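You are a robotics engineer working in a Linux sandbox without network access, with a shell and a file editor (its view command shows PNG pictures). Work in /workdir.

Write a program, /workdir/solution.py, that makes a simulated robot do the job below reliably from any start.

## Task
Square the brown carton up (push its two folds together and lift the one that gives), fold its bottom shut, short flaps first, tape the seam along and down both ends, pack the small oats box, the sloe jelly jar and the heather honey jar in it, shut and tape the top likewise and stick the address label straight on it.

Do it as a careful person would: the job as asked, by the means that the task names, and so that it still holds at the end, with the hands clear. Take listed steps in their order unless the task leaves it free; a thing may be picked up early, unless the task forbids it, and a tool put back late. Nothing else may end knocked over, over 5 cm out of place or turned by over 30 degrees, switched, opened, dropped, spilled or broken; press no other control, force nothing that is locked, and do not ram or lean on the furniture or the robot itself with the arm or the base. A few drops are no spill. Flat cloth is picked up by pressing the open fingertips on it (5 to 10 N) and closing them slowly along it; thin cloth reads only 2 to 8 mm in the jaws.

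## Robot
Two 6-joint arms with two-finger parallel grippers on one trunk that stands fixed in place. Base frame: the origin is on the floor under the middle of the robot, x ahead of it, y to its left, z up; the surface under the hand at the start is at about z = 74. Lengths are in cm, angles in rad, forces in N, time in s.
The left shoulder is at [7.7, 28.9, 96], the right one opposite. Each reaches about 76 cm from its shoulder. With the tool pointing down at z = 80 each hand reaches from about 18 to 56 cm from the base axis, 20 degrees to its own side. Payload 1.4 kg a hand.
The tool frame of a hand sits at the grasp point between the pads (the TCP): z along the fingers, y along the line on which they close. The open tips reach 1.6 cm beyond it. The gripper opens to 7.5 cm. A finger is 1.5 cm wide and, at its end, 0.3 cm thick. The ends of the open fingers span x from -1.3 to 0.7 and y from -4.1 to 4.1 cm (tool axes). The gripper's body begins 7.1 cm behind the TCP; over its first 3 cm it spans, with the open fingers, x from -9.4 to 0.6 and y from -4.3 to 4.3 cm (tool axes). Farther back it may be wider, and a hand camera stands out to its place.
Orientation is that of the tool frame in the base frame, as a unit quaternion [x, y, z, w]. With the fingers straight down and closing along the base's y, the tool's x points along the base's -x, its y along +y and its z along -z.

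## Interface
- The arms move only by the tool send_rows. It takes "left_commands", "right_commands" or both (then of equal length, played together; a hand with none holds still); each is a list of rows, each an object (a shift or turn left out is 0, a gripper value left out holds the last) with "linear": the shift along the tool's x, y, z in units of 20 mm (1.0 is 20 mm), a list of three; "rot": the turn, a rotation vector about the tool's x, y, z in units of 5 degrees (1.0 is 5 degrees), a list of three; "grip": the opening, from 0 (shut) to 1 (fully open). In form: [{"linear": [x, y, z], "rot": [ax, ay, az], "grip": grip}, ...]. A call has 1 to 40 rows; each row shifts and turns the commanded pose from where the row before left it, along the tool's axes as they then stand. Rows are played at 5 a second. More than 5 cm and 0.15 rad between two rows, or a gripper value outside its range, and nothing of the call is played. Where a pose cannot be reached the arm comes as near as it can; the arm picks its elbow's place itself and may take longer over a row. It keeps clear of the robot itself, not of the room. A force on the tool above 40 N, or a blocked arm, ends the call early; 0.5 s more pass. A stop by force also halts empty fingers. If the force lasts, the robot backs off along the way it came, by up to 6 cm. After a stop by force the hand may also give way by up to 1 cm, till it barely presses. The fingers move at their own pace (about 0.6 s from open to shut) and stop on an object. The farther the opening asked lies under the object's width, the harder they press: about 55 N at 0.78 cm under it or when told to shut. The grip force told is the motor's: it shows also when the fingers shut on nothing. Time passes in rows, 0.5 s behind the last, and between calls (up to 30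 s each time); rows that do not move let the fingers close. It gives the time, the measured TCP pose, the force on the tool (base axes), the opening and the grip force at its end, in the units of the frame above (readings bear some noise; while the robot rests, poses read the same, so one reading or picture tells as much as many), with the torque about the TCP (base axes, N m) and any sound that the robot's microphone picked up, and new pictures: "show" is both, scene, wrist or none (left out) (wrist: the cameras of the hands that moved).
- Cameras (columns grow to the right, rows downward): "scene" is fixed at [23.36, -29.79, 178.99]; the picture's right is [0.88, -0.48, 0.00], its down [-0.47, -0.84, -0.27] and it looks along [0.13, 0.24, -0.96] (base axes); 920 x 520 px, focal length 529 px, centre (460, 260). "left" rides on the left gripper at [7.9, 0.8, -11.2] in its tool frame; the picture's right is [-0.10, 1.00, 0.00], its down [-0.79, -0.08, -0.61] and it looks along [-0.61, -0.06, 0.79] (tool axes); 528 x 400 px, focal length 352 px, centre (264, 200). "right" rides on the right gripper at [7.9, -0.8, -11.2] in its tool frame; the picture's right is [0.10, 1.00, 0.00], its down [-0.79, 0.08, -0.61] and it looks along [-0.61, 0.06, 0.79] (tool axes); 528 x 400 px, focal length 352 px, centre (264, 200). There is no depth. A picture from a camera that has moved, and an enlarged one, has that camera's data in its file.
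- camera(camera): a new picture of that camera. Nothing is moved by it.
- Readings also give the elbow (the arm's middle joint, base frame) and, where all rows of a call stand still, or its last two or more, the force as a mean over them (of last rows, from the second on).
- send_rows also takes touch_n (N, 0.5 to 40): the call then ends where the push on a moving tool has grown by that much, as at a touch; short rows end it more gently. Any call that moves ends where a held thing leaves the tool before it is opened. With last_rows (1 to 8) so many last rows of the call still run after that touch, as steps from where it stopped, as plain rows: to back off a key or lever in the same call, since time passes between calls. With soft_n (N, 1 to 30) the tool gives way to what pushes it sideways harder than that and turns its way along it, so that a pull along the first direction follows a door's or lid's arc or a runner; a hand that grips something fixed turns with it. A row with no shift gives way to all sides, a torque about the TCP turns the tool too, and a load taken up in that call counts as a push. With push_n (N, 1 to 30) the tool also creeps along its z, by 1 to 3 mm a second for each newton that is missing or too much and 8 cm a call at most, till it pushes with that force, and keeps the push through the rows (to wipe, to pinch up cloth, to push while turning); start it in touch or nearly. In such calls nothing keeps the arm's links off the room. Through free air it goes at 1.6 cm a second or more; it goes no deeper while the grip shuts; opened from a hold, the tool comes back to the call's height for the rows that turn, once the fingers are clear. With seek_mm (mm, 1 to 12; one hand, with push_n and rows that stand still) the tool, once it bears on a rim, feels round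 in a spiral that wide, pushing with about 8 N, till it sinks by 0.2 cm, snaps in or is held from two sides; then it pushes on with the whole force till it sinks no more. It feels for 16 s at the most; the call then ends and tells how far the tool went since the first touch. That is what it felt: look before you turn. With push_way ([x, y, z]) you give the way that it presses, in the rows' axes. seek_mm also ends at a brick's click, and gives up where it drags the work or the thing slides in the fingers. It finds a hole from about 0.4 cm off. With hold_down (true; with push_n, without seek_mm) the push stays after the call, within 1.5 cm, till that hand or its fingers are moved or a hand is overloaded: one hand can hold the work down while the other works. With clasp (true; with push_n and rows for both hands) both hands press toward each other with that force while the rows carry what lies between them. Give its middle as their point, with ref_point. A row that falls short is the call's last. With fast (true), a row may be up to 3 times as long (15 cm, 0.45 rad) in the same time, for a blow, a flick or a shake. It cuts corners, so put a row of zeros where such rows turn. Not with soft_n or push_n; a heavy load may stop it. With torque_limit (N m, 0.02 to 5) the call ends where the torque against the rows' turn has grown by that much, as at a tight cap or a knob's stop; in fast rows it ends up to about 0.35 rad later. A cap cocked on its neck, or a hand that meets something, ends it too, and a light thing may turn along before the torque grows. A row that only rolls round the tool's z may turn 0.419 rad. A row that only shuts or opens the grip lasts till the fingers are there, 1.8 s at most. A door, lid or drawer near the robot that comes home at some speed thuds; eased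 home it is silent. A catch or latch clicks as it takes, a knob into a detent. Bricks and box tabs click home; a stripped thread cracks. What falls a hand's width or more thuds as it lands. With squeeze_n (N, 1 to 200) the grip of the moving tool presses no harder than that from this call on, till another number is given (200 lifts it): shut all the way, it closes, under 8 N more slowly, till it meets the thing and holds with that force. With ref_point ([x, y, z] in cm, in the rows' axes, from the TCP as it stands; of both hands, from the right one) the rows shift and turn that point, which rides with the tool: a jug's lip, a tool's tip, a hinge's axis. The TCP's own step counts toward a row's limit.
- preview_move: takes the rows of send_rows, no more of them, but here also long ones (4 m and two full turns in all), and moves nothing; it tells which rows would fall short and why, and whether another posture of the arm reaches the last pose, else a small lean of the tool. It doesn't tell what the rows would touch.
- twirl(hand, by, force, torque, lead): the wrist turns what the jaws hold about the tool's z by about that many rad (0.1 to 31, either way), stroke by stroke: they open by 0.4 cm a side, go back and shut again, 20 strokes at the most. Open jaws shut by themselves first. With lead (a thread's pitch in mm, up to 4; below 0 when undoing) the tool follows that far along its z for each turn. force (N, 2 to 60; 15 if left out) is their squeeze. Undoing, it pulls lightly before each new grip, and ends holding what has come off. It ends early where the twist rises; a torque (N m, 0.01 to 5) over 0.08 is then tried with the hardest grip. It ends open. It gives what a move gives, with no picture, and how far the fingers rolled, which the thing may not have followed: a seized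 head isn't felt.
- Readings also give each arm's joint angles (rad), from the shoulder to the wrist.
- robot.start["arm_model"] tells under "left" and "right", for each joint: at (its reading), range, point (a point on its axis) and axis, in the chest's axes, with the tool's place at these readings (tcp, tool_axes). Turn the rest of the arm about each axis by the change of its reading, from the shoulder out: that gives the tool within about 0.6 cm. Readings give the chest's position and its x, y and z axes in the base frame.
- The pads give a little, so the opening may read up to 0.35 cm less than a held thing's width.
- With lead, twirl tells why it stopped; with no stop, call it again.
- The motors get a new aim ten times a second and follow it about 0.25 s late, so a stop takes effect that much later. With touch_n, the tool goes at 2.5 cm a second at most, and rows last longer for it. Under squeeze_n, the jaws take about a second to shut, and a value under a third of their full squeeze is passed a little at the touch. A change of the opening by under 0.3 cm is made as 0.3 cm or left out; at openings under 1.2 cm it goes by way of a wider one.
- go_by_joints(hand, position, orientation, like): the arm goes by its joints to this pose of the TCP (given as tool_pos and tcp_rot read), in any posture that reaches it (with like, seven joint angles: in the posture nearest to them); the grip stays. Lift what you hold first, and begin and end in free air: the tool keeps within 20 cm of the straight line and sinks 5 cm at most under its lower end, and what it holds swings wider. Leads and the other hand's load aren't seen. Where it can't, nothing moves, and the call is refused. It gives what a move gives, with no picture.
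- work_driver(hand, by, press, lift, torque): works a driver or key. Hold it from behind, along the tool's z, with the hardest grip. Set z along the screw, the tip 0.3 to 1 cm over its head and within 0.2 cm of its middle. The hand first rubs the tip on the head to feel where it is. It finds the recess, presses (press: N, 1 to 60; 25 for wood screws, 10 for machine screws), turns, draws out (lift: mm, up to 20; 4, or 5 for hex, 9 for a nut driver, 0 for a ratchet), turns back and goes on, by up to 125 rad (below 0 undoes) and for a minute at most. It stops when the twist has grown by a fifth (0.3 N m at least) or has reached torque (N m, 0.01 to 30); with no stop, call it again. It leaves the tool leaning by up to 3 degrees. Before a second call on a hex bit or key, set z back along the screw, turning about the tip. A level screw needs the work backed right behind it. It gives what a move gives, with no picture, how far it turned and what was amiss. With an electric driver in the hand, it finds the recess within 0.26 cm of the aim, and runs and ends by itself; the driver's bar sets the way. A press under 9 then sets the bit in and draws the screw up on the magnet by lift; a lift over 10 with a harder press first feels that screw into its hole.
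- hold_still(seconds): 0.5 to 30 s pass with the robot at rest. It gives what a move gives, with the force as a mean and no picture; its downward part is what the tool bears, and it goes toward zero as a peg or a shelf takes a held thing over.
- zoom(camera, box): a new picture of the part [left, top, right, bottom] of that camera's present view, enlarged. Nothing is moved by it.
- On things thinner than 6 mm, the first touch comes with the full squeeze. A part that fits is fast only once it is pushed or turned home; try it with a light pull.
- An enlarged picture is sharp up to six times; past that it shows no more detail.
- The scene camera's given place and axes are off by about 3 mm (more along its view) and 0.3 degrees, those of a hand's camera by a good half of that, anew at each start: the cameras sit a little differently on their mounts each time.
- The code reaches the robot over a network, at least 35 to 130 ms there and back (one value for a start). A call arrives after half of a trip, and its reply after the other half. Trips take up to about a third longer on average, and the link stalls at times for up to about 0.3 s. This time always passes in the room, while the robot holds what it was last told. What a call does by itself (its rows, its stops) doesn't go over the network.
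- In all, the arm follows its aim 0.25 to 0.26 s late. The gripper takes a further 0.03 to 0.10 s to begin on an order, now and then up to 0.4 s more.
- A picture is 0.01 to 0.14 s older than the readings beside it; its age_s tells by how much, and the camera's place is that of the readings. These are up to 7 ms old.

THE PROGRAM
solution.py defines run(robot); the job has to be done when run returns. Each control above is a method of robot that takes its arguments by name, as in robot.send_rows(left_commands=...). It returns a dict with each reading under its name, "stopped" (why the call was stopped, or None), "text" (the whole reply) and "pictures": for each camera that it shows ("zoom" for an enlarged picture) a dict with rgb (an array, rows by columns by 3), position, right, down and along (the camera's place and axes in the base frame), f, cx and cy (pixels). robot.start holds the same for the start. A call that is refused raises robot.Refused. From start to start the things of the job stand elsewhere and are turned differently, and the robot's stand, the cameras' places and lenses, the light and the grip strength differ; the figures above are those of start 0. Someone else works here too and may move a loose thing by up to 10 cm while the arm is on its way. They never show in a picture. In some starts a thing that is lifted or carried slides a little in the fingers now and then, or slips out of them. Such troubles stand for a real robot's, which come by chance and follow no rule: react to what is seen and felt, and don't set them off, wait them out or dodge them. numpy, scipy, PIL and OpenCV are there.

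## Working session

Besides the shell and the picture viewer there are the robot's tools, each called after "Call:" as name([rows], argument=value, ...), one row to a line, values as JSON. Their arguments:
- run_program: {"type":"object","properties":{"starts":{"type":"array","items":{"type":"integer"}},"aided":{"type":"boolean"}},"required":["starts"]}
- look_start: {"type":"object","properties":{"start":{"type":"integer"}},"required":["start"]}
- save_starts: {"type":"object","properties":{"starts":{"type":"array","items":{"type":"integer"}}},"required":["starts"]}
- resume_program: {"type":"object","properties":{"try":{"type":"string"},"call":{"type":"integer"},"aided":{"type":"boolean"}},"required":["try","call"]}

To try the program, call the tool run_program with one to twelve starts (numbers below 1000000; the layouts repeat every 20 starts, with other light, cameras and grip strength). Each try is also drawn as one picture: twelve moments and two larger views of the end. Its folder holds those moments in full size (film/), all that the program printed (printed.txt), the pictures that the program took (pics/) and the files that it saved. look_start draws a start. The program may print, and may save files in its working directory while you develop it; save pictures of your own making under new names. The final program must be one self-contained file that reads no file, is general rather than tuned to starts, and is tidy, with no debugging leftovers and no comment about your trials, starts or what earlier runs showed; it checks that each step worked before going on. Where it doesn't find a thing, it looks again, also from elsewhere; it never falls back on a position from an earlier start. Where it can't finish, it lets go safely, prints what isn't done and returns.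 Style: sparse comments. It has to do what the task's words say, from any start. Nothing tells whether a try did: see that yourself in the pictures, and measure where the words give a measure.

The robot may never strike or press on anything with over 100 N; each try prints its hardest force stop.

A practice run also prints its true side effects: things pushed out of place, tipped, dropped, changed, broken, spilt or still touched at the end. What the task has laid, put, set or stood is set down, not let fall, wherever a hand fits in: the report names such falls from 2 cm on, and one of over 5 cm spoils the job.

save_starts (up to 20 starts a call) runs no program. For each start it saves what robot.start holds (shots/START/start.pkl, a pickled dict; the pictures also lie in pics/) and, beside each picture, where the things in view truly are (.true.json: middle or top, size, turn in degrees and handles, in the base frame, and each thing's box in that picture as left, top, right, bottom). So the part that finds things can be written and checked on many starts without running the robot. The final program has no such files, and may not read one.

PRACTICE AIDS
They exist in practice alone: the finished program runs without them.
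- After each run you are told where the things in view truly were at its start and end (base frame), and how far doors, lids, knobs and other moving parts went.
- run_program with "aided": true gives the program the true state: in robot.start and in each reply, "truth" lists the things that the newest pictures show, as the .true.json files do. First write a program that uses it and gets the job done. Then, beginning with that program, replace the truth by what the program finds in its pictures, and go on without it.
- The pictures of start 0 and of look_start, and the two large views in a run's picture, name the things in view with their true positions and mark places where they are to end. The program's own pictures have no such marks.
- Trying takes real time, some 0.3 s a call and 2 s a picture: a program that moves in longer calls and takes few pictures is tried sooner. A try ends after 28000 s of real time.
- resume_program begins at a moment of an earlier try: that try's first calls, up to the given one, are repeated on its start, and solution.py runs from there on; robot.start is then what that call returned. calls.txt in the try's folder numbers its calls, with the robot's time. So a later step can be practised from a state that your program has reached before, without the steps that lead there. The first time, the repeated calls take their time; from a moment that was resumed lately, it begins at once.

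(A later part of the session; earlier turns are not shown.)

Call:
run_program(starts=[206,207,209,211,213,217,218,200,201,203,204,215], aided=true)

```text
start 206: the program ran to its end; ended at 1550 s after 963 calls; force stops 0; side effects: none; picture: runs/165_start206/film.png
truly, at the start (base frame, cm): brown carton middle [29.2, -5.2, 74.2], turned -91.0 degrees; small oats box middle [39.5, 27.8, 75.8], turned 75.0 degrees; brown carton inside top [24.8, -5.1, 81.8], turned -91.0 degrees; sloe jelly jar middle [32.4, 11.4, 77.1], turned 141.0 degrees; heather honey jar middle [23.5, 15.5, 77.1], turned -40.0 degrees; address label middle [55.0, 18.5, 81.5], turned -126.0 degrees; brown carton left wall middle [29.3, -1.7, 74.8], turned to 2.0 degrees (shut 90.0, open 0.0); brown carton front top flap middle [38.1, -5.3, 74.2], turned to 0.0 degrees (shut 90.0, open 0.0); brown carton left top flap middle [37.8, -1.7, 74.8], turned to 0.0 degrees (shut 90.0, open 0.0); brown carton back wall middle [29.1, -20.2, 75.1], turned to 178.0 degrees (shut 90.0, open 0.0); brown carton back top flap middle [38.0, -20.2, 75.1], turned to 0.0 degrees (shut 90.0, open 0.0); brown carton front bottom flap middle [20.4, -5.1, 74.2], turned to 0.0 degrees (shut 90.0, open 0.0); brown carton left bottom flap middle [20.8, -1.6, 74.8], turned to 0.0 degrees (shut 90.0, open 0.0); brown carton back bottom flap middle [20.2, -20.1, 75.1], turned to 0.0 degrees (shut 90.0, open 0.0); label feeder middle [57.1, 17.0, 77.7], turned -126.0 degrees; carton leaflet middle [71.8, -18.5, 87.3], turned -86.0 degrees
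truly, at the end (base frame, cm): brown carton middle [46.8, -10.6, 79.2], turned -81.0 degrees; address label middle [36.3, -12.5, 84.5], turned -172.0 degrees; brown carton right top flap middle [40.3, -19.4, 83.8], turned to 92.1 degrees (shut 90.0, open 0.0); brown carton right wall middle [41.0, -23.2, 79.2], turned to 87.7 degrees (shut 90.0, open 0.0); red tape gun middle [38.8, -50.7, 76.9], turned 18.0 degrees; brown carton back top flap middle [35.5, -13.0, 84.3], turned to 90.2 degrees (shut 90.0, open 0.0); brown carton back wall middle [31.7, -13.6, 79.2], turned to 92.3 degrees (shut 90.0, open 0.0); brown carton left top flap middle [38.2, -4.8, 83.9], turned to 89.9 degrees (shut 90.0, open 0.0); brown carton front top flap middle [43.0, -11.2, 84.3], turned to 90.2 degrees (shut 90.0, open 0.0); brown carton left wall middle [37.5, -1.1, 79.2], turned to 87.7 degrees (shut 90.0, open 0.0); label feeder middle [57.1, 17.0, 77.7], turned -126.0 degrees
truly, parts that move: brown carton left wall turns from 90 (shut) to 0 (open) degrees: 2 at the start, 2 to 135 on the way, 87.7 at the end; brown carton front top flap turns from 90 (shut) to 0 (open) degrees: 0 at the start, -19 to 90.4 on the way, 90.2 at the end; brown carton left top flap turns from 90 (shut) to 0 (open) degrees: 0 at the start, -53.8 to 111.9 on the way, 89.9 at the end; brown carton back wall turns from 90 (shut) to 0 (open) degrees: 178 at the start, 45 to 178 on the way, 92.3 at the end; brown carton back top flap turns from 90 (shut) to 0 (open) degrees: 0 at the start, -24.3 to 90.3 on the way, 90.2 at the end; brown carton front bottom flap turns from 90 (shut) to 0 (open) degrees: 0 at the start, -0.8 to 90.3 on the way, 90 at the end; brown carton left bottom flap turns from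 90 (shut) to 0 (open) degrees: 0 at the start, -0.6 to 171.9 on the way, 89.7 at the end; brown carton back bottom flap turns from 90 (shut) to 0 (open) degrees: 0 at the start, -7.8 to 90.4 on the way, 90 at the end
reached 20

start 207: the program ran to its end; ended at 1385 s after 807 calls; force stops 0; side effects: none; picture: runs/165_start207/film.png
truly, at the start (base frame, cm): brown carton middle [38.3, -16.7, 74.2], turned -110.0 degrees; small oats box middle [46.3, 27.3, 75.8], turned 80.0 degrees; brown carton inside top [34.1, -15.2, 81.8], turned -110.0 degrees; sloe jelly jar middle [28.2, 15.1, 77.1], turned -118.0 degrees; heather honey jar middle [23.0, 27.1, 77.1], turned 69.0 degrees; address label middle [45.1, 9.6, 81.5], turned -124.0 degrees; brown carton left bottom flap middle [31.5, -10.5, 74.8], turned to 0.0 degrees (shut 90.0, open 0.0); brown carton front bottom flap middle [29.9, -13.7, 74.2], turned to 0.0 degrees (shut 90.0, open 0.0); brown carton left wall middle [39.5, -13.4, 74.8], turned to 2.0 degrees (shut 90.0, open 0.0); brown carton left top flap middle [47.5, -16.3, 74.8], turned to 0.0 degrees (shut 90.0, open 0.0); brown carton back bottom flap middle [24.8, -27.8, 75.1], turned to 0.0 degrees (shut 90.0, open 0.0); brown carton front top flap middle [46.6, -19.7, 74.2], turned to 0.0 degrees (shut 90.0, open 0.0); label feeder middle [47.3, 8.1, 77.7], turned -124.0 degrees; brown carton back wall middle [33.2, -30.8, 75.1], turned to 178.0 degrees (shut 90.0, open 0.0); brown carton back top flap middle [41.6, -33.8, 75.1], turned to 0.0 degrees (shut 90.0, open 0.0)
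truly, at the end (base frame, cm): brown carton middle [46.5, -10.8, 79.2], turned -79.0 degrees; address label middle [36.2, -13.1, 84.5], turned -170.0 degrees; brown carton right top flap middle [40.3, -19.7, 83.8], turned to 91.7 degrees (shut 90.0, open 0.0); brown carton right wall middle [41.1, -23.5, 79.2], turned to 88.0 degrees (shut 90.0, open 0.0); brown carton back top flap middle [35.3, -13.4, 84.3], turned to 90.3 degrees (shut 90.0, open 0.0); brown carton back wall middle [31.5, -14.1, 79.2], turned to 92.0 degrees (shut 90.0, open 0.0); brown carton right bottom flap middle [40.3, -19.7, 74.5], turned to 89.7 degrees (shut 90.0, open 0.0); red tape gun middle [43.7, -52.8, 76.9], turned 25.0 degrees; brown carton left top flap middle [37.8, -5.2, 83.9], turned to 90.0 degrees (shut 90.0, open 0.0); brown carton front top flap middle [42.8, -11.5, 84.3], turned to 90.2 degrees (shut 90.0, open 0.0); brown carton left wall middle [36.9, -1.5, 79.2], turned to 88.0 degrees (shut 90.0, open 0.0); label feeder middle [47.3, 8.1, 77.7], turned -124.0 degrees
truly, parts that move: brown carton left bottom flap turns from 90 (shut) to 0 (open) degrees: 0 at the start, -1.7 to 169.6 on the way, 89.7 at the end; brown carton front bottom flap turns from 90 (shut) to 0 (open) degrees: 0 at the start, -1.4 to 90.4 on the way, 90 at the end; brown carton left wall turns from 90 (shut) to 0 (open) degrees: 2 at the start, 2 to 135 on the way, 88 at the end; brown carton left top flap turns from 90 (shut) to 0 (open) degrees: 0 at the start, -55.9 to 111.9 on the way, 90 at the end; brown carton back bottom flap turns from 90 (shut) to 0 (open) degrees: 0 at the start, -7.3 to 90.4 on the way, 90 at the end; brown carton front top flap turns from 90 (shut) to 0 (open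) degrees: 0 at the start, -19.9 to 90.3 on the way, 90.2 at the end; brown carton back wall turns from 90 (shut) to 0 (open) degrees: 178 at the start, 45 to 178 on the way, 92 at the end; brown carton back top flap turns from 90 (shut) to 0 (open) degrees: 0 at the start, -26.7 to 90.4 on the way, 90.3 at the end
reached 20

start 209: the program ran to its end; ended at 1119 s after 721 calls; force stops 0; side effects: none; picture: runs/165_start209/film.png
truly, at the start (base frame, cm): brown carton middle [43.7, -22.5, 74.2], turned -68.0 degrees; small oats box middle [35.0, 12.3, 75.8], turned 74.0 degrees; brown carton inside top [39.6, -24.2, 81.8], turned -68.0 degrees; sloe jelly jar middle [29.6, -1.8, 77.1], turned -122.0 degrees; heather honey jar middle [41.3, 0.0, 77.1], turned -61.0 degrees; address label middle [55.3, 7.7, 81.5], turned -96.0 degrees; brown carton left bottom flap middle [34.5, -22.5, 74.8], turned to 0.0 degrees (shut 90.0, open 0.0); brown carton front bottom flap middle [35.5, -25.9, 74.2], turned to 0.0 degrees (shut 90.0, open 0.0); brown carton left wall middle [42.4, -19.3, 74.8], turned to 2.0 degrees (shut 90.0, open 0.0); brown carton left top flap middle [50.3, -16.1, 74.8], turned to 0.0 degrees (shut 90.0, open 0.0); brown carton front top flap middle [51.9, -19.2, 74.2], turned to 0.0 degrees (shut 90.0, open 0.0); brown carton back bottom flap middle [41.1, -39.7, 75.1], turned to 0.0 degrees (shut 90.0, open 0.0); brown carton back wall middle [49.4, -36.4, 75.1], turned to 178.0 degrees (shut 90.0, open 0.0); brown carton back top flap middle [57.6, -33.1, 75.1], turned to 0.0 degrees (shut 90.0, open 0.0); label feeder middle [57.9, 7.4, 77.7], turned -96.0 degrees
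truly, at the end (base frame, cm): brown carton middle [46.8, -11.6, 79.2], turned -80.0 degrees; address label middle [36.8, -13.6, 84.6], turned -173.0 degrees; brown carton right top flap middle [40.4, -20.5, 83.8], turned to 91.6 degrees (shut 90.0, open 0.0); brown carton right wall middle [41.2, -24.2, 79.2], turned to 87.4 degrees (shut 90.0, open 0.0); brown carton back top flap middle [35.6, -14.2, 84.3], turned to 90.3 degrees (shut 90.0, open 0.0); brown carton back wall middle [31.8, -14.8, 79.2], turned to 92.6 degrees (shut 90.0, open 0.0); brown carton left top flap middle [38.2, -5.9, 83.9], turned to 90.0 degrees (shut 90.0, open 0.0); brown carton front top flap middle [43.1, -12.2, 84.3], turned to 90.2 degrees (shut 90.0, open 0.0); brown carton left wall middle [37.4, -2.2, 79.2], turned to 87.4 degrees (shut 90.0, open 0.0); red tape gun middle [48.0, -63.1, 76.9], turned 32.0 degrees; label feeder middle [57.9, 7.4, 77.7], turned -96.0 degrees
truly, parts that move: brown carton left bottom flap turns from 90 (shut) to 0 (open) degrees: 0 at the start, 0 to 169.7 on the way, 89.7 at the end; brown carton front bottom flap turns from 90 (shut) to 0 (open) degrees: 0 at the start, -1.7 to 90.4 on the way, 90 at the end; brown carton left wall turns from 90 (shut) to 0 (open) degrees: 2 at the start, 2 to 135 on the way, 87.4 at the end; brown carton left top flap turns from 90 (shut) to 0 (open) degrees: 0 at the start, -51.5 to 111.3 on the way, 90 at the end; brown carton front top flap turns from 90 (shut) to 0 (open) degrees: 0 at the start, -20.6 to 90.3 on the way, 90.2 at the end; brown carton back bottom flap turns from 90 (shut) to 0 (open) degrees: 0 at the start, -7.8 to 90.4 on the way, 90 at the end; brown carton back wall turns from 90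 (shut) to 0 (open) degrees: 178 at the start, 45 to 178 on the way, 92.6 at the end; brown carton back top flap turns from 90 (shut) to 0 (open) degrees: 0 at the start, -23.6 to 90.3 on the way, 90.3 at the end
reached 20

start 211: the program ran to its end; ended at 1126 s after 720 calls; force stops 0; side effects: none; picture: runs/165_start211/film.png
truly, at the start (base frame, cm): brown carton middle [34.8, -8.5, 74.2], turned -86.0 degrees; small oats box middle [41.6, 27.6, 75.8], turned 144.0 degrees; brown carton inside top [30.4, -8.9, 81.8], turned -86.0 degrees; sloe jelly jar middle [34.0, 12.8, 77.1], turned -140.0 degrees; heather honey jar middle [44.4, 17.6, 77.1], turned 138.0 degrees; address label middle [56.8, 24.7, 81.5], turned -103.0 degrees; brown carton left bottom flap middle [26.1, -5.7, 74.8], turned to 0.0 degrees (shut 90.0, open 0.0); brown carton front bottom flap middle [25.9, -9.2, 74.2], turned to 0.0 degrees (shut 90.0, open 0.0); brown carton left wall middle [34.5, -5.0, 74.8], turned to 2.0 degrees (shut 90.0, open 0.0); brown carton back bottom flap middle [27.1, -24.1, 75.1], turned to 0.0 degrees (shut 90.0, open 0.0); brown carton left top flap middle [43.0, -4.4, 74.8], turned to 0.0 degrees (shut 90.0, open 0.0); brown carton front top flap middle [43.7, -7.8, 74.2], turned to 0.0 degrees (shut 90.0, open 0.0); brown carton back wall middle [35.9, -23.5, 75.1], turned to 178.0 degrees (shut 90.0, open 0.0); brown carton back top flap middle [44.8, -22.8, 75.1], turned to 0.0 degrees (shut 90.0, open 0.0); label feeder middle [59.4, 24.1, 77.7], turned -103.0 degrees; red tape gun middle [43.7, -40.9, 76.9], turned 12.0 degrees
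truly, at the end (base frame, cm): brown carton middle [45.7, -11.6, 79.2], turned -81.0 degrees; address label middle [35.1, -13.5, 84.5], turned -172.0 degrees; brown carton right top flap middle [39.2, -20.5, 83.8], turned to 91.8 degrees (shut 90.0, open 0.0); brown carton right wall middle [40.0, -24.2, 79.2], turned to 87.5 degrees (shut 90.0, open 0.0); brown carton back top flap middle [34.4, -14.1, 84.3], turned to 90.3 degrees (shut 90.0, open 0.0); red tape gun middle [43.3, -40.4, 76.9], turned 29.0 degrees; brown carton back wall middle [30.7, -14.7, 79.2], turned to 92.5 degrees (shut 90.0, open 0.0); brown carton left top flap middle [37.2, -5.9, 83.9], turned to 89.9 degrees (shut 90.0, open 0.0); brown carton left wall middle [36.4, -2.1, 79.2], turned to 87.4 degrees (shut 90.0, open 0.0); brown carton front top flap middle [41.9, -12.2, 84.3], turned to 90.2 degrees (shut 90.0, open 0.0)
truly, parts that move: brown carton left bottom flap turns from 90 (shut) to 0 (open) degrees: 0 at the start, -0.3 to 168.9 on the way, 89.7 at the end; brown carton front bottom flap turns from 90 (shut) to 0 (open) degrees: 0 at the start, -2.2 to 90.4 on the way, 90 at the end; brown carton left wall turns from 90 (shut) to 0 (open) degrees: 2 at the start, 2 to 135 on the way, 87.4 at the end; brown carton back bottom flap turns from 90 (shut) to 0 (open) degrees: 0 at the start, -9.1 to 90.3 on the way, 90 at the end; brown carton left top flap turns from 90 (shut) to 0 (open) degrees: 0 at the start, -48.1 to 111.9 on the way, 89.9 at the end; brown carton front top flap turns from 90 (shut) to 0 (open) degrees: 0 at the start, -20.3 to 90.4 on the way, 90.2 at the end; brown carton back wall turns from 90 (shut) to 0 (open) degrees: 178 at the start, 45 to 178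 on the way, 92.5 at the end; brown carton back top flap turns from 90 (shut) to 0 (open) degrees: 0 at the start, -22.9 to 90.3 on the way, 90.3 at the end
reached 20

start 213: the program ran to its end; ended at 1246 s after 787 calls; force stops 0; side effects: none; picture: runs/165_start213/film.png
truly, at the start (base frame, cm): brown carton middle [39.5, -19.7, 74.2], turned -86.0 degrees; small oats box middle [33.7, 13.1, 75.8], turned -134.0 degrees; brown carton inside top [35.1, -20.0, 81.8], turned -86.0 degrees; sloe jelly jar middle [42.3, 0.0, 77.1], turned -162.0 degrees; heather honey jar middle [56.8, 4.0, 77.1], turned 83.0 degrees; address label middle [50.6, 17.5, 81.5], turned -91.0 degrees; brown carton left bottom flap middle [30.8, -16.8, 74.8], turned to 0.0 degrees (shut 90.0, open 0.0); brown carton front bottom flap middle [30.7, -20.3, 74.2], turned to 0.0 degrees (shut 90.0, open 0.0); brown carton left wall middle [39.3, -16.2, 74.8], turned to 2.0 degrees (shut 90.0, open 0.0); brown carton back bottom flap middle [31.6, -35.3, 75.1], turned to 0.0 degrees (shut 90.0, open 0.0); brown carton left top flap middle [47.8, -15.7, 74.8], turned to 0.0 degrees (shut 90.0, open 0.0); brown carton back wall middle [40.5, -34.7, 75.1], turned to 178.0 degrees (shut 90.0, open 0.0); brown carton front top flap middle [48.4, -19.2, 74.2], turned to 0.0 degrees (shut 90.0, open 0.0); brown carton back top flap middle [49.3, -34.1, 75.1], turned to 0.0 degrees (shut 90.0, open 0.0); label feeder middle [53.2, 17.4, 77.7], turned -91.0 degrees
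truly, at the end (base frame, cm): brown carton middle [47.0, -11.2, 79.2], turned -83.0 degrees; address label middle [36.7, -12.6, 84.5], turned -174.0 degrees; brown carton right top flap middle [40.3, -19.4, 83.9], turned to 89.9 degrees (shut 90.0, open 0.0); brown carton right wall middle [40.7, -23.2, 79.2], turned to 89.9 degrees (shut 90.0, open 0.0); brown carton back top flap middle [35.5, -12.6, 84.3], turned to 90.2 degrees (shut 90.0, open 0.0); brown carton back wall middle [31.7, -13.0, 79.2], turned to 90.1 degrees (shut 90.0, open 0.0); brown carton right bottom flap middle [40.3, -19.4, 74.5], turned to 89.7 degrees (shut 90.0, open 0.0); brown carton front top flap middle [43.2, -11.7, 84.3], turned to 90.2 degrees (shut 90.0, open 0.0); brown carton left top flap middle [38.5, -4.8, 83.9], turned to 89.9 degrees (shut 90.0, open 0.0); brown carton left wall middle [38.0, -1.0, 79.2], turned to 89.9 degrees (shut 90.0, open 0.0); red tape gun middle [44.6, -60.8, 76.9], turned 16.0 degrees; label feeder middle [53.2, 17.4, 77.7], turned -91.0 degrees
truly, parts that move: brown carton left bottom flap turns from 90 (shut) to 0 (open) degrees: 0 at the start, -1.6 to 170.3 on the way, 89.7 at the end; brown carton front bottom flap turns from 90 (shut) to 0 (open) degrees: 0 at the start, -1.2 to 90.4 on the way, 90 at the end; brown carton left wall turns from 90 (shut) to 0 (open) degrees: 2 at the start, 2 to 135 on the way, 89.9 at the end; brown carton back bottom flap turns from 90 (shut) to 0 (open) degrees: 0 at the start, -7.2 to 90.4 on the way, 90 at the end; brown carton left top flap turns from 90 (shut) to 0 (open) degrees: 0 at the start, -56 to 111.9 on the way, 89.9 at the end; brown carton back wall turns from 90 (shut) to 0 (open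) degrees: 178 at the start, 45 to 178 on the way, 90.1 at the end; brown carton front top flap turns from 90 (shut) to 0 (open) degrees: 0 at the start, -20.4 to 90.3 on the way, 90.2 at the end; brown carton back top flap turns from 90 (shut) to 0 (open) degrees: 0 at the start, -22.9 to 90.3 on the way, 90.2 at the end
reached 20

start 217: the program ran to its end; ended at 668 s after 517 calls; force stops 0; side effects: none; picture: runs/165_start217/film.png
truly, at the start (base frame, cm): small oats box middle [36.7, 12.1, 75.8], turned 163.0 degrees; brown carton inside top [37.3, -25.5, 81.8], turned -90.0 degrees; sloe jelly jar middle [53.6, -7.8, 77.1], turned 66.0 degrees; heather honey jar middle [40.0, 1.6, 77.1], turned -54.0 degrees; address label middle [52.8, 3.0, 81.5], turned -90.0 degrees; brown carton front bottom flap middle [32.9, -25.5, 74.2], turned to 0.0 degrees (shut 90.0, open 0.0); brown carton left bottom flap middle [33.3, -22.0, 74.8], turned to 0.0 degrees (shut 90.0, open 0.0); brown carton back bottom flap middle [32.9, -40.5, 75.1], turned to 0.0 degrees (shut 90.0, open 0.0); brown carton left wall middle [41.8, -22.0, 74.8], turned to 2.0 degrees (shut 90.0, open 0.0); brown carton back wall middle [41.8, -40.5, 75.1], turned to 178.0 degrees (shut 90.0, open 0.0); brown carton front top flap middle [50.7, -25.5, 74.2], turned to 0.0 degrees (shut 90.0, open 0.0); brown carton left top flap middle [50.3, -22.0, 74.8], turned to 0.0 degrees (shut 90.0, open 0.0); brown carton back top flap middle [50.7, -40.5, 75.1], turned to 0.0 degrees (shut 90.0, open 0.0); red tape gun middle [44.7, -68.1, 76.9], turned 10.0 degrees; label feeder middle [55.4, 3.0, 77.7], turned -90.0 degrees; folded green t-shirt middle [41.7,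 78.9, 77.1], turned -89.0 degrees
truly, at the end (base frame, cm): brown carton middle [30.0, -11.1, 78.5], turned 102.0 degrees; small oats box middle [36.9, 19.6, 75.8], turned -178.0 degrees; brown carton inside top [38.6, -9.3, 78.6], turned 102.0 degrees; sloe jelly jar middle [49.4, 17.5, 77.1], turned 120.0 degrees; heather honey jar middle [36.8, 25.2, 77.1], turned 66.0 degrees; address label middle [52.8, 3.0, 81.5], turned -90.0 degrees; brown carton left top flap middle [34.5, -21.6, 89.8], turned to -1.3 degrees (shut 90.0, open 0.0); brown carton left wall middle [38.7, -20.6, 82.4], turned to 89.1 degrees (shut 90.0, open 0.0); brown carton right top flap middle [29.9, 0.4, 89.8], turned to 0.5 degrees (shut 90.0, open 0.0); brown carton front top flap middle [25.6, -12.0, 86.3], turned to 1.3 degrees (shut 90.0, open 0.0); brown carton back top flap middle [38.5, -9.1, 94.0], turned to -0.8 degrees (shut 90.0, open 0.0); brown carton left bottom flap middle [40.3, -16.4, 78.3], turned to 88.2 degrees (shut 90.0, open 0.0); brown carton right wall middle [34.2, 1.3, 82.4], turned to 89.1 degrees (shut 90.0, open 0.0); brown carton back wall middle [42.9, -8.2, 86.3], turned to 90.9 degrees (shut 90.0, open 0.0); brown carton front bottom flap middle [36.2, -9.8, 74.2], turned to 59.6 degrees (shut 90.0, open 0.0); brown carton back bottom flap middle [44.1, -7.9, 78.3], turned to 50.1 degrees (shut 90.0, open 0.0)
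truly, parts that move: brown carton front bottom flap turns from 90 (shut) to 0 (open) degrees: 0 at the start, -3.7 to 90.3 on the way, 59.6 at the end; brown carton left bottom flap turns from 90 (shut) to 0 (open) degrees: 0 at the start, -0.3 to 170.3 on the way, 88.2 at the end; brown carton back bottom flap turns from 90 (shut) to 0 (open) degrees: 0 at the start, -7.6 to 90.3 on the way, 50.1 at the end; brown carton left wall turns from 90 (shut) to 0 (open) degrees: 2 at the start, 2 to 135 on the way, 89.1 at the end; brown carton back wall turns from 90 (shut) to 0 (open) degrees: 178 at the start, 45 to 178 on the way, 90.9 at the end; brown carton front top flap turns from 90 (shut) to 0 (open) degrees: 0 at the start, -0.4 to 3.9 on the way, 1.3 at the end; brown carton left top flap turns from 90 (shut) to 0 (open) degrees: 0 at the start, -1.4 to 1.4 on the way, -1.3 at the end; brown carton back top flap turns from 90 (shut) to 0 (open) degrees: 0 at the start, -1.9 to 2.6 on the way, -0.8 at the end
FAILED 10 stand it on its bottom the carton is not where or as it should be

start 218: the program ran to its end; ended at 1029 s after 684 calls; force stops 0; side effects: none; picture: runs/165_start218/film.png
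truly, at the start (base frame, cm): brown carton middle [35.8, -14.1, 74.2], turned -90.0 degrees; small oats box middle [36.4, 14.5, 75.8], turned -87.0 degrees; brown carton inside top [31.4, -14.1, 81.8], turned -90.0 degrees; sloe jelly jar middle [28.1, 10.5, 77.1], turned -88.0 degrees; heather honey jar middle [25.6, 23.6, 77.1], turned 91.0 degrees; address label middle [51.6, 17.3, 81.5], turned -62.0 degrees; brown carton left wall middle [35.8, -10.6, 74.8], turned to 2.0 degrees (shut 90.0, open 0.0); brown carton left bottom flap middle [27.3, -10.6, 74.8], turned to 0.0 degrees (shut 90.0, open 0.0); brown carton front bottom flap middle [26.9, -14.1, 74.2], turned to 0.0 degrees (shut 90.0, open 0.0); brown carton left top flap middle [44.3, -10.5, 74.8], turned to 0.0 degrees (shut 90.0, open 0.0); brown carton front top flap middle [44.7, -14.1, 74.2], turned to 0.0 degrees (shut 90.0, open 0.0); brown carton back wall middle [35.9, -29.1, 75.1], turned to 178.0 degrees (shut 90.0, open 0.0); brown carton back bottom flap middle [27.0, -29.1, 75.1], turned to 0.0 degrees (shut 90.0, open 0.0); brown carton back top flap middle [44.8, -29.0, 75.1], turned to 0.0 degrees (shut 90.0, open 0.0); label feeder middle [53.9, 18.6, 77.7], turned -62.0 degrees; carton leaflet middle [68.9, -29.3, 87.3], turned -89.0 degrees
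truly, at the end (base frame, cm): brown carton middle [45.9, -12.1, 79.2], turned -84.0 degrees; address label middle [35.5, -13.4, 84.5], turned -178.0 degrees; brown carton right top flap middle [38.9, -20.4, 83.8], turned to 92.0 degrees (shut 90.0, open 0.0); brown carton right wall middle [39.4, -24.2, 79.2], turned to 88.5 degrees (shut 90.0, open 0.0); brown carton back top flap middle [34.4, -13.7, 84.3], turned to 90.3 degrees (shut 90.0, open 0.0); brown carton back wall middle [30.6, -14.0, 79.2], turned to 91.5 degrees (shut 90.0, open 0.0); brown carton right bottom flap middle [38.9, -20.4, 74.5], turned to 89.7 degrees (shut 90.0, open 0.0); red tape gun middle [39.7, -57.2, 76.9], turned 20.0 degrees; brown carton left top flap middle [37.6, -5.7, 83.9], turned to 89.9 degrees (shut 90.0, open 0.0); brown carton front top flap middle [42.1, -12.5, 84.3], turned to 90.2 degrees (shut 90.0, open 0.0); brown carton left wall middle [37.1, -1.9, 79.2], turned to 88.5 degrees (shut 90.0, open 0.0); label feeder middle [53.9, 18.6, 77.7], turned -62.0 degrees
truly, parts that move: brown carton left wall turns from 90 (shut) to 0 (open) degrees: 2 at the start, 2 to 135 on the way, 88.5 at the end; brown carton left bottom flap turns from 90 (shut) to 0 (open) degrees: 0 at the start, -1.2 to 170.9 on the way, 89.7 at the end; brown carton front bottom flap turns from 90 (shut) to 0 (open) degrees: 0 at the start, -1.4 to 90.5 on the way, 90 at the end; brown carton left top flap turns from 90 (shut) to 0 (open) degrees: 0 at the start, -55.6 to 111.8 on the way, 89.9 at the end; brown carton front top flap turns from 90 (shut) to 0 (open) degrees: 0 at the start, -20.4 to 90.3 on the way, 90.2 at the end; brown carton back wall turns from 90 (shut) to 0 (open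) degrees: 178 at the start, 45 to 178 on the way, 91.5 at the end; brown carton back bottom flap turns from 90 (shut) to 0 (open) degrees: 0 at the start, -6.6 to 90.4 on the way, 90 at the end; brown carton back top flap turns from 90 (shut) to 0 (open) degrees: 0 at the start, -25.1 to 90.3 on the way, 90.3 at the end
reached 20

start 200: the program ran to its end; ended at 1012 s after 702 calls; force stops 0; side effects: none; picture: runs/165_start200/film.png
truly, at the start (base frame, cm): small oats box middle [27.4, 16.5, 75.8], turned 49.0 degrees; brown carton inside top [35.2, -15.6, 81.8], turned -102.0 degrees; sloe jelly jar middle [29.7, 4.3, 77.1], turned 36.0 degrees; heather honey jar middle [37.1, 23.5, 77.1], turned -93.0 degrees; address label middle [51.0, 15.4, 81.5], turned -59.0 degrees; brown carton left bottom flap middle [32.0, -11.3, 74.8], turned to 0.0 degrees (shut 90.0, open 0.0); brown carton front bottom flap middle [30.9, -14.6, 74.2], turned to 0.0 degrees (shut 90.0, open 0.0); brown carton left wall middle [40.3, -13.1, 74.8], turned to 2.0 degrees (shut 90.0, open 0.0); brown carton back bottom flap middle [27.7, -29.3, 75.1], turned to 0.0 degrees (shut 90.0, open 0.0); brown carton back wall middle [36.3, -31.2, 75.1], turned to 178.0 degrees (shut 90.0, open 0.0); brown carton left top flap middle [48.6, -15.0, 74.8], turned to 0.0 degrees (shut 90.0, open 0.0); brown carton front top flap middle [48.2, -18.5, 74.2], turned to 0.0 degrees (shut 90.0, open 0.0); brown carton back top flap middle [45.0, -33.1, 75.1], turned to 0.0 degrees (shut 90.0, open 0.0); label feeder middle [53.2, 16.7, 77.7], turned -59.0 degrees
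truly, at the end (base frame, cm): brown carton middle [47.0, -14.6, 79.2], turned -75.0 degrees; address label middle [37.8, -18.5, 84.5], turned -165.0 degrees; brown carton right top flap middle [41.5, -24.0, 83.8], turned to 91.0 degrees (shut 90.0, open 0.0); brown carton right wall middle [42.6, -27.6, 79.2], turned to 88.2 degrees (shut 90.0, open 0.0); brown carton back top flap middle [36.0, -18.0, 84.3], turned to 90.2 degrees (shut 90.0, open 0.0); brown carton back wall middle [32.3, -19.0, 79.2], turned to 91.8 degrees (shut 90.0, open 0.0); brown carton left top flap middle [37.8, -9.7, 83.9], turned to 89.9 degrees (shut 90.0, open 0.0); brown carton front top flap middle [43.3, -15.6, 84.3], turned to 90.2 degrees (shut 90.0, open 0.0); brown carton left wall middle [36.7, -6.0, 79.2], turned to 88.2 degrees (shut 90.0, open 0.0); red tape gun middle [46.4, -57.9, 76.9], turned 19.0 degrees; label feeder middle [53.2, 16.7, 77.7], turned -59.0 degrees
truly, parts that move: brown carton left bottom flap turns from 90 (shut) to 0 (open) degrees: 0 at the start, -2 to 166.7 on the way, 89.7 at the end; brown carton front bottom flap turns from 90 (shut) to 0 (open) degrees: 0 at the start, -1.9 to 90.3 on the way, 90 at the end; brown carton left wall turns from 90 (shut) to 0 (open) degrees: 2 at the start, 2 to 135 on the way, 88.2 at the end; brown carton back bottom flap turns from 90 (shut) to 0 (open) degrees: 0 at the start, -6.6 to 90.3 on the way, 90 at the end; brown carton back wall turns from 90 (shut) to 0 (open) degrees: 178 at the start, 45 to 178 on the way, 91.8 at the end; brown carton left top flap turns from 90 (shut) to 0 (open) degrees: 0 at the start, -52.2 to 110.3 on the way, 89.9 at the end; brown carton front top flap turns from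 90 (shut) to 0 (open) degrees: 0 at the start, -20.3 to 90.3 on the way, 90.2 at the end; brown carton back top flap turns from 90 (shut) to 0 (open) degrees: 0 at the start, -25.7 to 90.3 on the way, 90.2 at the end
reached 20

start 201: the program ran to its end; ended at 1156 s after 703 calls; force stops 0; side effects: none; picture: runs/165_start201/film.png
truly, at the start (base frame, cm): brown carton middle [40.1, -21.4, 74.2], turned -64.0 degrees; small oats box middle [34.3, -2.8, 75.8], turned 89.0 degrees; brown carton inside top [36.1, -23.3, 81.8], turned -64.0 degrees; sloe jelly jar middle [27.0, 19.0, 77.1], turned 145.0 degrees; heather honey jar middle [26.5, 9.5, 77.1], turned -51.0 degrees; address label middle [44.1, 1.3, 81.5], turned -84.0 degrees; brown carton left bottom flap middle [30.9, -21.9, 74.8], turned to 0.0 degrees (shut 90.0, open 0.0); brown carton front bottom flap middle [32.1, -25.3, 74.2], turned to 0.0 degrees (shut 90.0, open 0.0); brown carton left wall middle [38.5, -18.2, 74.8], turned to 2.0 degrees (shut 90.0, open 0.0); brown carton back bottom flap middle [38.6, -38.8, 75.1], turned to 0.0 degrees (shut 90.0, open 0.0); label feeder middle [46.7, 1.6, 77.7], turned -84.0 degrees; brown carton back wall middle [46.6, -34.9, 75.1], turned to 178.0 degrees (shut 90.0, open 0.0); brown carton left top flap middle [46.2, -14.6, 74.8], turned to 0.0 degrees (shut 90.0, open 0.0); brown carton front top flap middle [48.1, -17.6, 74.2], turned to 0.0 degrees (shut 90.0, open 0.0); brown carton back top flap middle [54.6, -31.1, 75.1], turned to 0.0 degrees (shut 90.0, open 0.0); carton leaflet middle [71.9, -32.1, 87.3], turned -77.0 degrees
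truly, at the end (base frame, cm): brown carton middle [45.0, -20.2, 79.2], turned -80.0 degrees; address label middle [33.8, -22.1, 84.5], turned -173.0 degrees; brown carton back top flap middle [33.6, -22.2, 84.3], turned to 90.1 degrees (shut 90.0, open 0.0); brown carton right top flap middle [38.6, -28.8, 83.9], turned to 89.8 degrees (shut 90.0, open 0.0); brown carton back wall middle [29.9, -22.8, 79.2], turned to 90.5 degrees (shut 90.0, open 0.0); brown carton front top flap middle [41.2, -20.8, 84.3], turned to 90.1 degrees (shut 90.0, open 0.0); brown carton right wall middle [39.3, -32.5, 79.2], turned to 89.5 degrees (shut 90.0, open 0.0); brown carton left top flap middle [36.2, -14.2, 83.9], turned to 89.8 degrees (shut 90.0, open 0.0); brown carton left wall middle [35.6, -10.5, 79.2], turned to 89.5 degrees (shut 90.0, open 0.0); label feeder middle [46.7, 1.6, 77.7], turned -84.0 degrees
truly, parts that move: brown carton left bottom flap turns from 90 (shut) to 0 (open) degrees: 0 at the start, -1.7 to 162.9 on the way, 89.7 at the end; brown carton front bottom flap turns from 90 (shut) to 0 (open) degrees: 0 at the start, -2.1 to 90.3 on the way, 90 at the end; brown carton left wall turns from 90 (shut) to 0 (open) degrees: 2 at the start, 2 to 135 on the way, 89.5 at the end; brown carton back bottom flap turns from 90 (shut) to 0 (open) degrees: 0 at the start, -9.3 to 90.3 on the way, 90 at the end; brown carton back wall turns from 90 (shut) to 0 (open) degrees: 178 at the start, 45 to 178 on the way, 90.5 at the end; brown carton left top flap turns from 90 (shut) to 0 (open) degrees: 0 at the start, -54.2 to 112 on the way, 89.8 at the end; brown carton front top flap turns from 90 (shut) to 0 (open) degrees: 0 at the start, -20.1 to 90.3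 on the way, 90.1 at the end; brown carton back top flap turns from 90 (shut) to 0 (open) degrees: 0 at the start, -23.2 to 90.3 on the way, 90.1 at the end
reached 20

start 203: the program ran to its end; ended at 1141 s after 730 calls; force stops 0; side effects: none; picture: runs/165_start203/film.png
truly, at the start (base frame, cm): brown carton middle [41.6, -11.0, 74.2], turned -82.0 degrees; small oats box middle [35.7, 31.1, 75.8], turned 81.0 degrees; brown carton inside top [37.1, -11.6, 81.8], turned -82.0 degrees; sloe jelly jar middle [40.1, 8.2, 77.1], turned -162.0 degrees; heather honey jar middle [53.6, 11.1, 77.1], turned -24.0 degrees; address label middle [46.5, 25.1, 81.5], turned -107.0 degrees; brown carton left bottom flap middle [32.7, -8.7, 74.8], turned to 0.0 degrees (shut 90.0, open 0.0); brown carton front bottom flap middle [32.8, -12.3, 74.2], turned to 0.0 degrees (shut 90.0, open 0.0); brown carton left wall middle [41.1, -7.5, 74.8], turned to 2.0 degrees (shut 90.0, open 0.0); brown carton back bottom flap middle [34.9, -27.1, 75.1], turned to 0.0 degrees (shut 90.0, open 0.0); brown carton left top flap middle [49.5, -6.3, 74.8], turned to 0.0 degrees (shut 90.0, open 0.0); brown carton front top flap middle [50.4, -9.7, 74.2], turned to 0.0 degrees (shut 90.0, open 0.0); label feeder middle [49.0, 24.3, 77.7], turned -107.0 degrees; brown carton back wall middle [43.7, -25.8, 75.1], turned to 178.0 degrees (shut 90.0, open 0.0); brown carton back top flap middle [52.5, -24.6, 75.1], turned to 0.0 degrees (shut 90.0, open 0.0)
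truly, at the end (base frame, cm): brown carton middle [47.8, -11.8, 79.2], turned -84.0 degrees; address label middle [37.8, -13.0, 84.5], turned -173.0 degrees; brown carton right top flap middle [40.8, -20.0, 83.8], turned to 91.8 degrees (shut 90.0, open 0.0); brown carton right wall middle [41.2, -23.8, 79.2], turned to 89.3 degrees (shut 90.0, open 0.0); brown carton back top flap middle [36.3, -13.2, 84.3], turned to 90.2 degrees (shut 90.0, open 0.0); brown carton back wall middle [32.5, -13.5, 79.2], turned to 90.7 degrees (shut 90.0, open 0.0); brown carton right bottom flap middle [40.8, -20.0, 74.5], turned to 89.7 degrees (shut 90.0, open 0.0); brown carton front top flap middle [44.0, -12.2, 84.3], turned to 90.2 degrees (shut 90.0, open 0.0); brown carton left top flap middle [39.4, -5.4, 83.9], turned to 89.9 degrees (shut 90.0, open 0.0); brown carton left wall middle [39.0, -1.6, 79.2], turned to 89.3 degrees (shut 90.0, open 0.0); red tape gun middle [51.0, -53.2, 76.9], turned 26.0 degrees; label feeder middle [49.0, 24.3, 77.7], turned -106.0 degrees
truly, parts that move: brown carton left bottom flap turns from 90 (shut) to 0 (open) degrees: 0 at the start, -1.7 to 165.4 on the way, 89.7 at the end; brown carton front bottom flap turns from 90 (shut) to 0 (open) degrees: 0 at the start, -1 to 90.3 on the way, 90 at the end; brown carton left wall turns from 90 (shut) to 0 (open) degrees: 2 at the start, 2 to 135 on the way, 89.3 at the end; brown carton back bottom flap turns from 90 (shut) to 0 (open) degrees: 0 at the start, -7.4 to 90.4 on the way, 90 at the end; brown carton left top flap turns from 90 (shut) to 0 (open) degrees: 0 at the start, -54.7 to 111.9 on the way, 89.9 at the end; brown carton front top flap turns from 90 (shut) to 0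 (open) degrees: 0 at the start, -20.7 to 90.3 on the way, 90.2 at the end; brown carton back wall turns from 90 (shut) to 0 (open) degrees: 178 at the start, 45 to 178 on the way, 90.7 at the end; brown carton back top flap turns from 90 (shut) to 0 (open) degrees: 0 at the start, -27.1 to 90.4 on the way, 90.2 at the end
reached 20

start 204: the program ran to its end; ended at 1077 s after 721 calls; force stops 0; side effects: none; picture: runs/165_start204/film.png
truly, at the start (base frame, cm): brown carton middle [38.0, -22.9, 74.2], turned -79.0 degrees; small oats box middle [22.5, 12.3, 75.8], turned -65.0 degrees; brown carton inside top [33.6, -23.7, 81.8], turned -79.0 degrees; sloe jelly jar middle [34.3, 1.7, 77.1], turned 156.0 degrees; heather honey jar middle [20.8, -5.6, 77.1], turned -68.0 degrees; address label middle [48.3, 9.3, 81.5], turned -104.0 degrees; brown carton left bottom flap middle [29.0, -21.0, 74.8], turned to 0.0 degrees (shut 90.0, open 0.0); brown carton front bottom flap middle [29.3, -24.5, 74.2], turned to 0.0 degrees (shut 90.0, open 0.0); brown carton left wall middle [37.3, -19.4, 74.8], turned to 2.0 degrees (shut 90.0, open 0.0); brown carton left top flap middle [45.7, -17.8, 74.8], turned to 0.0 degrees (shut 90.0, open 0.0); brown carton back bottom flap middle [32.1, -39.3, 75.1], turned to 0.0 degrees (shut 90.0, open 0.0); brown carton front top flap middle [46.7, -21.2, 74.2], turned to 0.0 degrees (shut 90.0, open 0.0); brown carton back wall middle [40.8, -37.6, 75.1], turned to 178.0 degrees (shut 90.0, open 0.0); brown carton back top flap middle [49.5, -35.9, 75.1], turned to 0.0 degrees (shut 90.0, open 0.0); label feeder middle [50.8, 8.7, 77.7], turned -104.0 degrees; carton leaflet middle [67.5,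 -23.6, 87.3], turned -76.0 degrees
truly, at the end (base frame, cm): brown carton middle [45.9, -11.6, 79.2], turned -81.0 degrees; address label middle [35.4, -13.7, 84.5], turned -171.0 degrees; brown carton right top flap middle [39.4, -20.2, 83.9], turned to 90.6 degrees (shut 90.0, open 0.0); brown carton right wall middle [40.0, -24.0, 79.2], turned to 88.5 degrees (shut 90.0, open 0.0); brown carton back top flap middle [34.5, -13.7, 84.3], turned to 90.2 degrees (shut 90.0, open 0.0); brown carton back wall middle [30.8, -14.3, 79.2], turned to 91.5 degrees (shut 90.0, open 0.0); brown carton left top flap middle [37.3, -5.6, 83.9], turned to 89.9 degrees (shut 90.0, open 0.0); brown carton front top flap middle [42.1, -12.2, 84.3], turned to 90.2 degrees (shut 90.0, open 0.0); brown carton left wall middle [36.6, -1.9, 79.2], turned to 88.5 degrees (shut 90.0, open 0.0); red tape gun middle [40.9, -61.9, 76.9], turned 32.0 degrees; label feeder middle [50.8, 8.7, 77.7], turned -104.0 degrees
truly, parts that move: brown carton left bottom flap turns from 90 (shut) to 0 (open) degrees: 0 at the start, -0.3 to 170.9 on the way, 89.7 at the end; brown carton front bottom flap turns from 90 (shut) to 0 (open) degrees: 0 at the start, -1.4 to 90.4 on the way, 90 at the end; brown carton left wall turns from 90 (shut) to 0 (open) degrees: 2 at the start, 2 to 135 on the way, 88.5 at the end; brown carton left top flap turns from 90 (shut) to 0 (open) degrees: 0 at the start, -52 to 113.1 on the way, 89.9 at the end; brown carton back bottom flap turns from 90 (shut) to 0 (open) degrees: 0 at the start, -8.6 to 90.4 on the way, 90 at the end; brown carton front top flap turns from 90 (shut) to 0 (open) degrees: 0 at the start, -21.7 to 90.3 on the way, 90.2 at the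 end; brown carton back wall turns from 90 (shut) to 0 (open) degrees: 178 at the start, 45 to 178 on the way, 91.5 at the end; brown carton back top flap turns from 90 (shut) to 0 (open) degrees: 0 at the start, -25.5 to 90.3 on the way, 90.2 at the end
reached 20

start 215: the program ran to its end; ended at 1638 s after 1076 calls; force stops 1, the hardest at 58 N; side effects: none; picture: runs/165_start215/film.png
truly, at the start (base frame, cm): brown carton middle [51.4, -25.5, 74.2], turned -74.0 degrees; small oats box middle [51.7, 10.7, 75.8], turned -113.0 degrees; brown carton inside top [47.1, -26.7, 81.8], turned -74.0 degrees; sloe jelly jar middle [37.0, -4.3, 77.1], turned -154.0 degrees; heather honey jar middle [55.6, -8.4, 77.1], turned -164.0 degrees; address label middle [66.3, 4.3, 81.5], turned -84.0 degrees; brown carton left bottom flap middle [42.3, -24.4, 74.8], turned to 0.0 degrees (shut 90.0, open 0.0); brown carton front bottom flap middle [42.9, -27.9, 74.2], turned to 0.0 degrees (shut 90.0, open 0.0); brown carton left wall middle [50.5, -22.2, 74.8], turned to 2.0 degrees (shut 90.0, open 0.0); brown carton back bottom flap middle [46.9, -42.4, 75.1], turned to 0.0 degrees (shut 90.0, open 0.0); brown carton left top flap middle [58.7, -19.9, 74.8], turned to 0.0 degrees (shut 90.0, open 0.0); brown carton front top flap middle [60.0, -23.2, 74.2], turned to 0.0 degrees (shut 90.0, open 0.0); brown carton back wall middle [55.5, -40.0, 75.1], turned to 178.0 degrees (shut 90.0, open 0.0); brown carton back top flap middle [64.0, -37.6, 75.1], turned to 0.0 degrees (shut 90.0, open 0.0)
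truly, at the end (base frame, cm): brown carton middle [46.2, -11.0, 79.2], turned -79.0 degrees; address label middle [35.3, -13.0, 84.5], turned -169.0 degrees; brown carton right top flap middle [40.1, -19.7, 83.9], turned to 90.4 degrees (shut 90.0, open 0.0); brown carton right wall middle [40.8, -23.5, 79.2], turned to 90.1 degrees (shut 90.0, open 0.0); brown carton back top flap middle [34.8, -13.3, 84.3], turned to 90.0 degrees (shut 90.0, open 0.0); brown carton back wall middle [31.1, -14.0, 79.2], turned to 89.9 degrees (shut 90.0, open 0.0); brown carton front top flap middle [42.4, -11.8, 84.3], turned to 90.2 degrees (shut 90.0, open 0.0); brown carton left top flap middle [37.1, -5.3, 83.9], turned to 89.9 degrees (shut 90.0, open 0.0); brown carton back bottom flap middle [34.8, -13.3, 74.2], turned to 90.0 degrees (shut 90.0, open 0.0); brown carton left wall middle [36.4, -1.5, 79.2], turned to 90.1 degrees (shut 90.0, open 0.0); red tape gun middle [48.1, -61.2, 76.9], turned 20.0 degrees
truly, parts that move: brown carton left bottom flap turns from 90 (shut) to 0 (open) degrees: 0 at the start, -0.7 to 165 on the way, 89.7 at the end; brown carton front bottom flap turns from 90 (shut) to 0 (open) degrees: 0 at the start, -1.5 to 90.4 on the way, 90 at the end; brown carton left wall turns from 90 (shut) to 0 (open) degrees: 2 at the start, 2 to 135 on the way, 90.1 at the end; brown carton back bottom flap turns from 90 (shut) to 0 (open) degrees: 0 at the start, -8.8 to 90.4 on the way, 90 at the end; brown carton left top flap turns from 90 (shut) to 0 (open) degrees: 0 at the start, -55.3 to 111.9 on the way, 89.9 at the end; brown carton front top flap turns from 90 (shut) to 0 (open) degrees: 0 at the start, -19.4 to 90.3 on the way, 90.2 at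 the end; brown carton back wall turns from 90 (shut) to 0 (open) degrees: 178 at the start, 45 to 178 on the way, 89.9 at the end; brown carton back top flap turns from 90 (shut) to 0 (open) degrees: 0 at the start, -22.9 to 90.4 on the way, 90 at the end
reached 20
```

```bash
cd /workdir/dev; cat s.sh; for r in 206 207 209 211 213 218 200 201 203 204 215; do N=10 ./s.sh 165_start$r | cut -c1-170; done
```

```text
# s.sh RUN : troubles in all tries of a run
for d in /workdir/runs/$1*; do echo "## $(basename $d) $(grep -c . $d/log.txt) lines, last: $(grep '^-- ck' $d/log.txt | tail -1)"; awk '/^-- ck/{k=$3; n=0} /^==/{n++; if(n>1) print k": retry " $2 " " $NF} /AMISS|FAILED|! |wide search|thud/{print k":" $0}' $d/log.txt | tr -s ' ' | sed 's/the arm would meet the robot.s body/BODY/' | cut -c1-${W:-125} | head -${N:-8}; done
## 165_start206 468 lines, last: -- ck 19 call 921 real 2327
6: ! stop 322.4 stopped in row 17 (right hand): the held thing left the tool; the commanded pose is now the measured one []
6: ~ ['heard: thud']
6: AMISS stopped in row 17 (right hand): the held thing left the tool; the commanded pose is now the measured
6: retry shut_long t331
6: ! tight way 0.7 ('right', 'reach:1.3')
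8: ! stop 665.6 stopped in row 3 (right hand): the held thing left the tool; the commanded pose is now the measured one []
8: AMISS stopped in row 3 (right hand): the held thing left the tool; the commanded pose is now the measured 
8: retry tape_other_end t678
8: ! tight way 0.5 ('right', 'b(40,-51):-6.9')
12: ! stop 954.7 stopped in row 5 (left hand): the held thing left the tool; the commanded pose is now the measured one []
## 165_start207 382 lines, last: -- ck 19 call 765 real 2135
2: ! tight way 0.1 ('left', 'b(46,7):0.3') ('right', 'b(35,-57):2.4')
6: wide search 0.3571941 0.13744721505239507
10: ! tight way 0.3 ('left', 'stand:0.7') ('right', 'b(43,-23):2.5')
12: ! tight way 0.7 ('left', 'reach:1.3')
13: ! tight way 0.1 ('left', 'b(24,-14):0.2')
13: ! tight way 0.7 ('left', 'reach:1.3')
13: ! stop 724.7 stopped in row 4 (left hand): the held thing left the tool; the commanded pose is now the measured one []
13: AMISS stopped in row 4 (left hand): the held thing left the tool; the commanded pose is now the measured o
13: retry pack t730
13: ! tight way 0.7 ('left', 'reach:1.3')
## 165_start209 354 lines, last: -- ck 19 call 679 real 1746
1: ! tight way 0.2 ('left', 'b(55,8):0.4')
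10: ! tight way 0.5 ('left', 'stand:1.5') ('right', 'b(44,-23):2.5')
12: ! tight way 0.5 ('left', 'reach:1.5')
13: ! tight way 0.5 ('left', 'reach:1.5')
14: ! tight way 0.5 ('left', 'reach:1.5')
14: ! tight way 0.2 ('left', 'reach:1.5')
15: ! tight way 0.1 ('left', 'reach:1.6')
16: ! tight way 1.2 ('left', 'stand:0.2')
16: ! stop 820.3 ["rightan: row 1 (row 1: the arm can't take that pose from this posture; short by 0.0 cm and 0.07 rad)"]
17: ! tight way 0.3 ('left', 'b(44,-11):2.0') ('right', 'b(29,-13):2.6')
## 165_start211 347 lines, last: -- ck 19 call 679 real 1753
6: ! stop 317.0 ["rightan: row 1 (row 1: the arm can't take that pose from this posture; short by 0.0 cm and 0.07 rad)"]
7: ! tight way 0.3 ('left', 'stand:1.6') ('right', 'b(35,-16):2.1')
7: ! tight way 0.2 ('left', 'stand:1.8') ('right', 'b(40,-15):2.2')
12: ! tight way 0.3 ('left', 'reach:1.1')
13: ! tight way 0.9 ('left', 'reach:1.1')
14: ! tight way 0.9 ('left', 'reach:0.9')
16: ! stop 846.7 ["rightan: row 1 (row 1: the arm can't take that pose from this posture; short by 0.0 cm and 0.07 rad)"]
## 165_start213 372 lines, last: -- ck 19 call 745 real 1859
1: ! tight way 0.5 ('left', 'reach:1.5')
1: ! tight way 0.5 ('left', 'reach:1.5')
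8: ! stop 471.9 stopped in row 25 (right hand): the held thing left the tool; the commanded pose is now the measured one []
8: AMISS stopped in row 25 (right hand): the held thing left the tool; the commanded pose is now the measured
8: retry tape_other_end t479
8: ! tight way 0.4 ('right', 'reach:1.2')
8: ! tight way 0.6 ('right', 'b(46,-62):-7.3')
8: ! tight way 0.6 ('right', 'b(46,-62):-7.2')
12: ! tight way 0.1 ('left', 'b(32,4):0.4')
12: ! tight way 0.0 ('left', 'reach:1.5')
## 165_start218 338 lines, last: -- ck 19 call 642 real 1607
3: ! tight way 0.2 ('right', 'stand:1.8')
13: ! tight way 0.6 ('left', 'reach:1.4')
16: ! tight way 1.2 ('left', 'stand:-0.1')
17: ! tight way 0.2 ('left', 'b(44,-11):2.1') ('right', 'b(29,-13):2.6')
## 165_start200 336 lines, last: -- ck 19 call 647 real 1588
12: ! tight way 0.3 ('left', 'reach:1.4')
13: ! tight way 0.6 ('left', 'reach:1.4')
14: ! tight way 0.6 ('left', 'reach:1.3')
## 165_start201 348 lines, last: -- ck 19 call 662 real 1874
3: ! tight way 0.5 ('right', 'self:0.5')
6: ! tight way 1.2 ('left', 'stand:0.6')
7: ! tight way 0.3 ('left', 'reach:1.7') ('right', 'b(37,-22):2.2')
12: ! tight way 0.3 ('left', 'reach:1.7')
13: ! tight way 0.3 ('left', 'reach:1.7')
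14: ! tight way 0.3 ('left', 'reach:1.7')
14: ! tight way 0.3 ('left', 'reach:1.7')
15: ! tight way 0.3 ('left', 'reach:1.7')
16: ! tight way 1.2 ('left', 'stand:0.1')
17: ! tight way 0.3 ('left', 'reach:1.7') ('right', 'b(26,-23):3.0')
## 165_start203 354 lines, last: -- ck 19 call 684 real 1772
7: ! tight way 0.1 ('left', 'stand:1.9') ('right', 'reach:0.9')
7: ! tight way 0.1 ('left', 'reach:1.9') ('right', 'b(40,-16):2.3')
12: ! tight way 0.7 ('left', 'reach:1.2')
13: ! tight way 0.8 ('left', 'reach:1.2')
14: ! tight way 0.8 ('left', 'reach:1.2')
14: ! tight way 0.0 ('left', 'reach:1.2')
16: ! tight way 1.2 ('left', 'stand:-0.5')
17: ! tight way 0.3 ('left', 'b(44,-10):2.0') ('right', 'b(29,-14):2.6')
## 165_start204 346 lines, last: -- ck 19 call 680 real 1696
6: ! tight way 0.0 ('left', 'stand:2.0')
12: ! tight way 0.6 ('left', 'reach:1.3')
13: ! tight way 0.7 ('left', 'reach:1.3')
14: ! tight way 0.7 ('left', 'reach:1.3')
16: ! tight way 0.2 ('left', 'b(29,-14):0.6')
## 165_start215 505 lines, last: -- ck 19 call 911 real 2284
6: ! stop 342.3 stopped in row 12 (right hand): the held thing left the tool; the commanded pose is now the measured one []
6: ~ ['heard: thud']
6: AMISS stopped in row 12 (right hand): the held thing left the tool; the commanded pose is now the measured
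6: retry shut_long t350
6: ! tight way 0.3 ('right', 'b(48,-55):0.3')
6: ! stop 442.5 stopped in row 11 (right hand): the force on the tool passed its limit at 58 N (the readings are from after t
6: AMISS stopped in row 11 (right hand): the force on the tool passed its limit at 58 N (the readings are fro
6: retry shut_long t449
6: ! tight way 0.2 ('right', 'b(48,-56):0.2')
6: ! tight way 0.2 ('right', 'reach:1.7')
```

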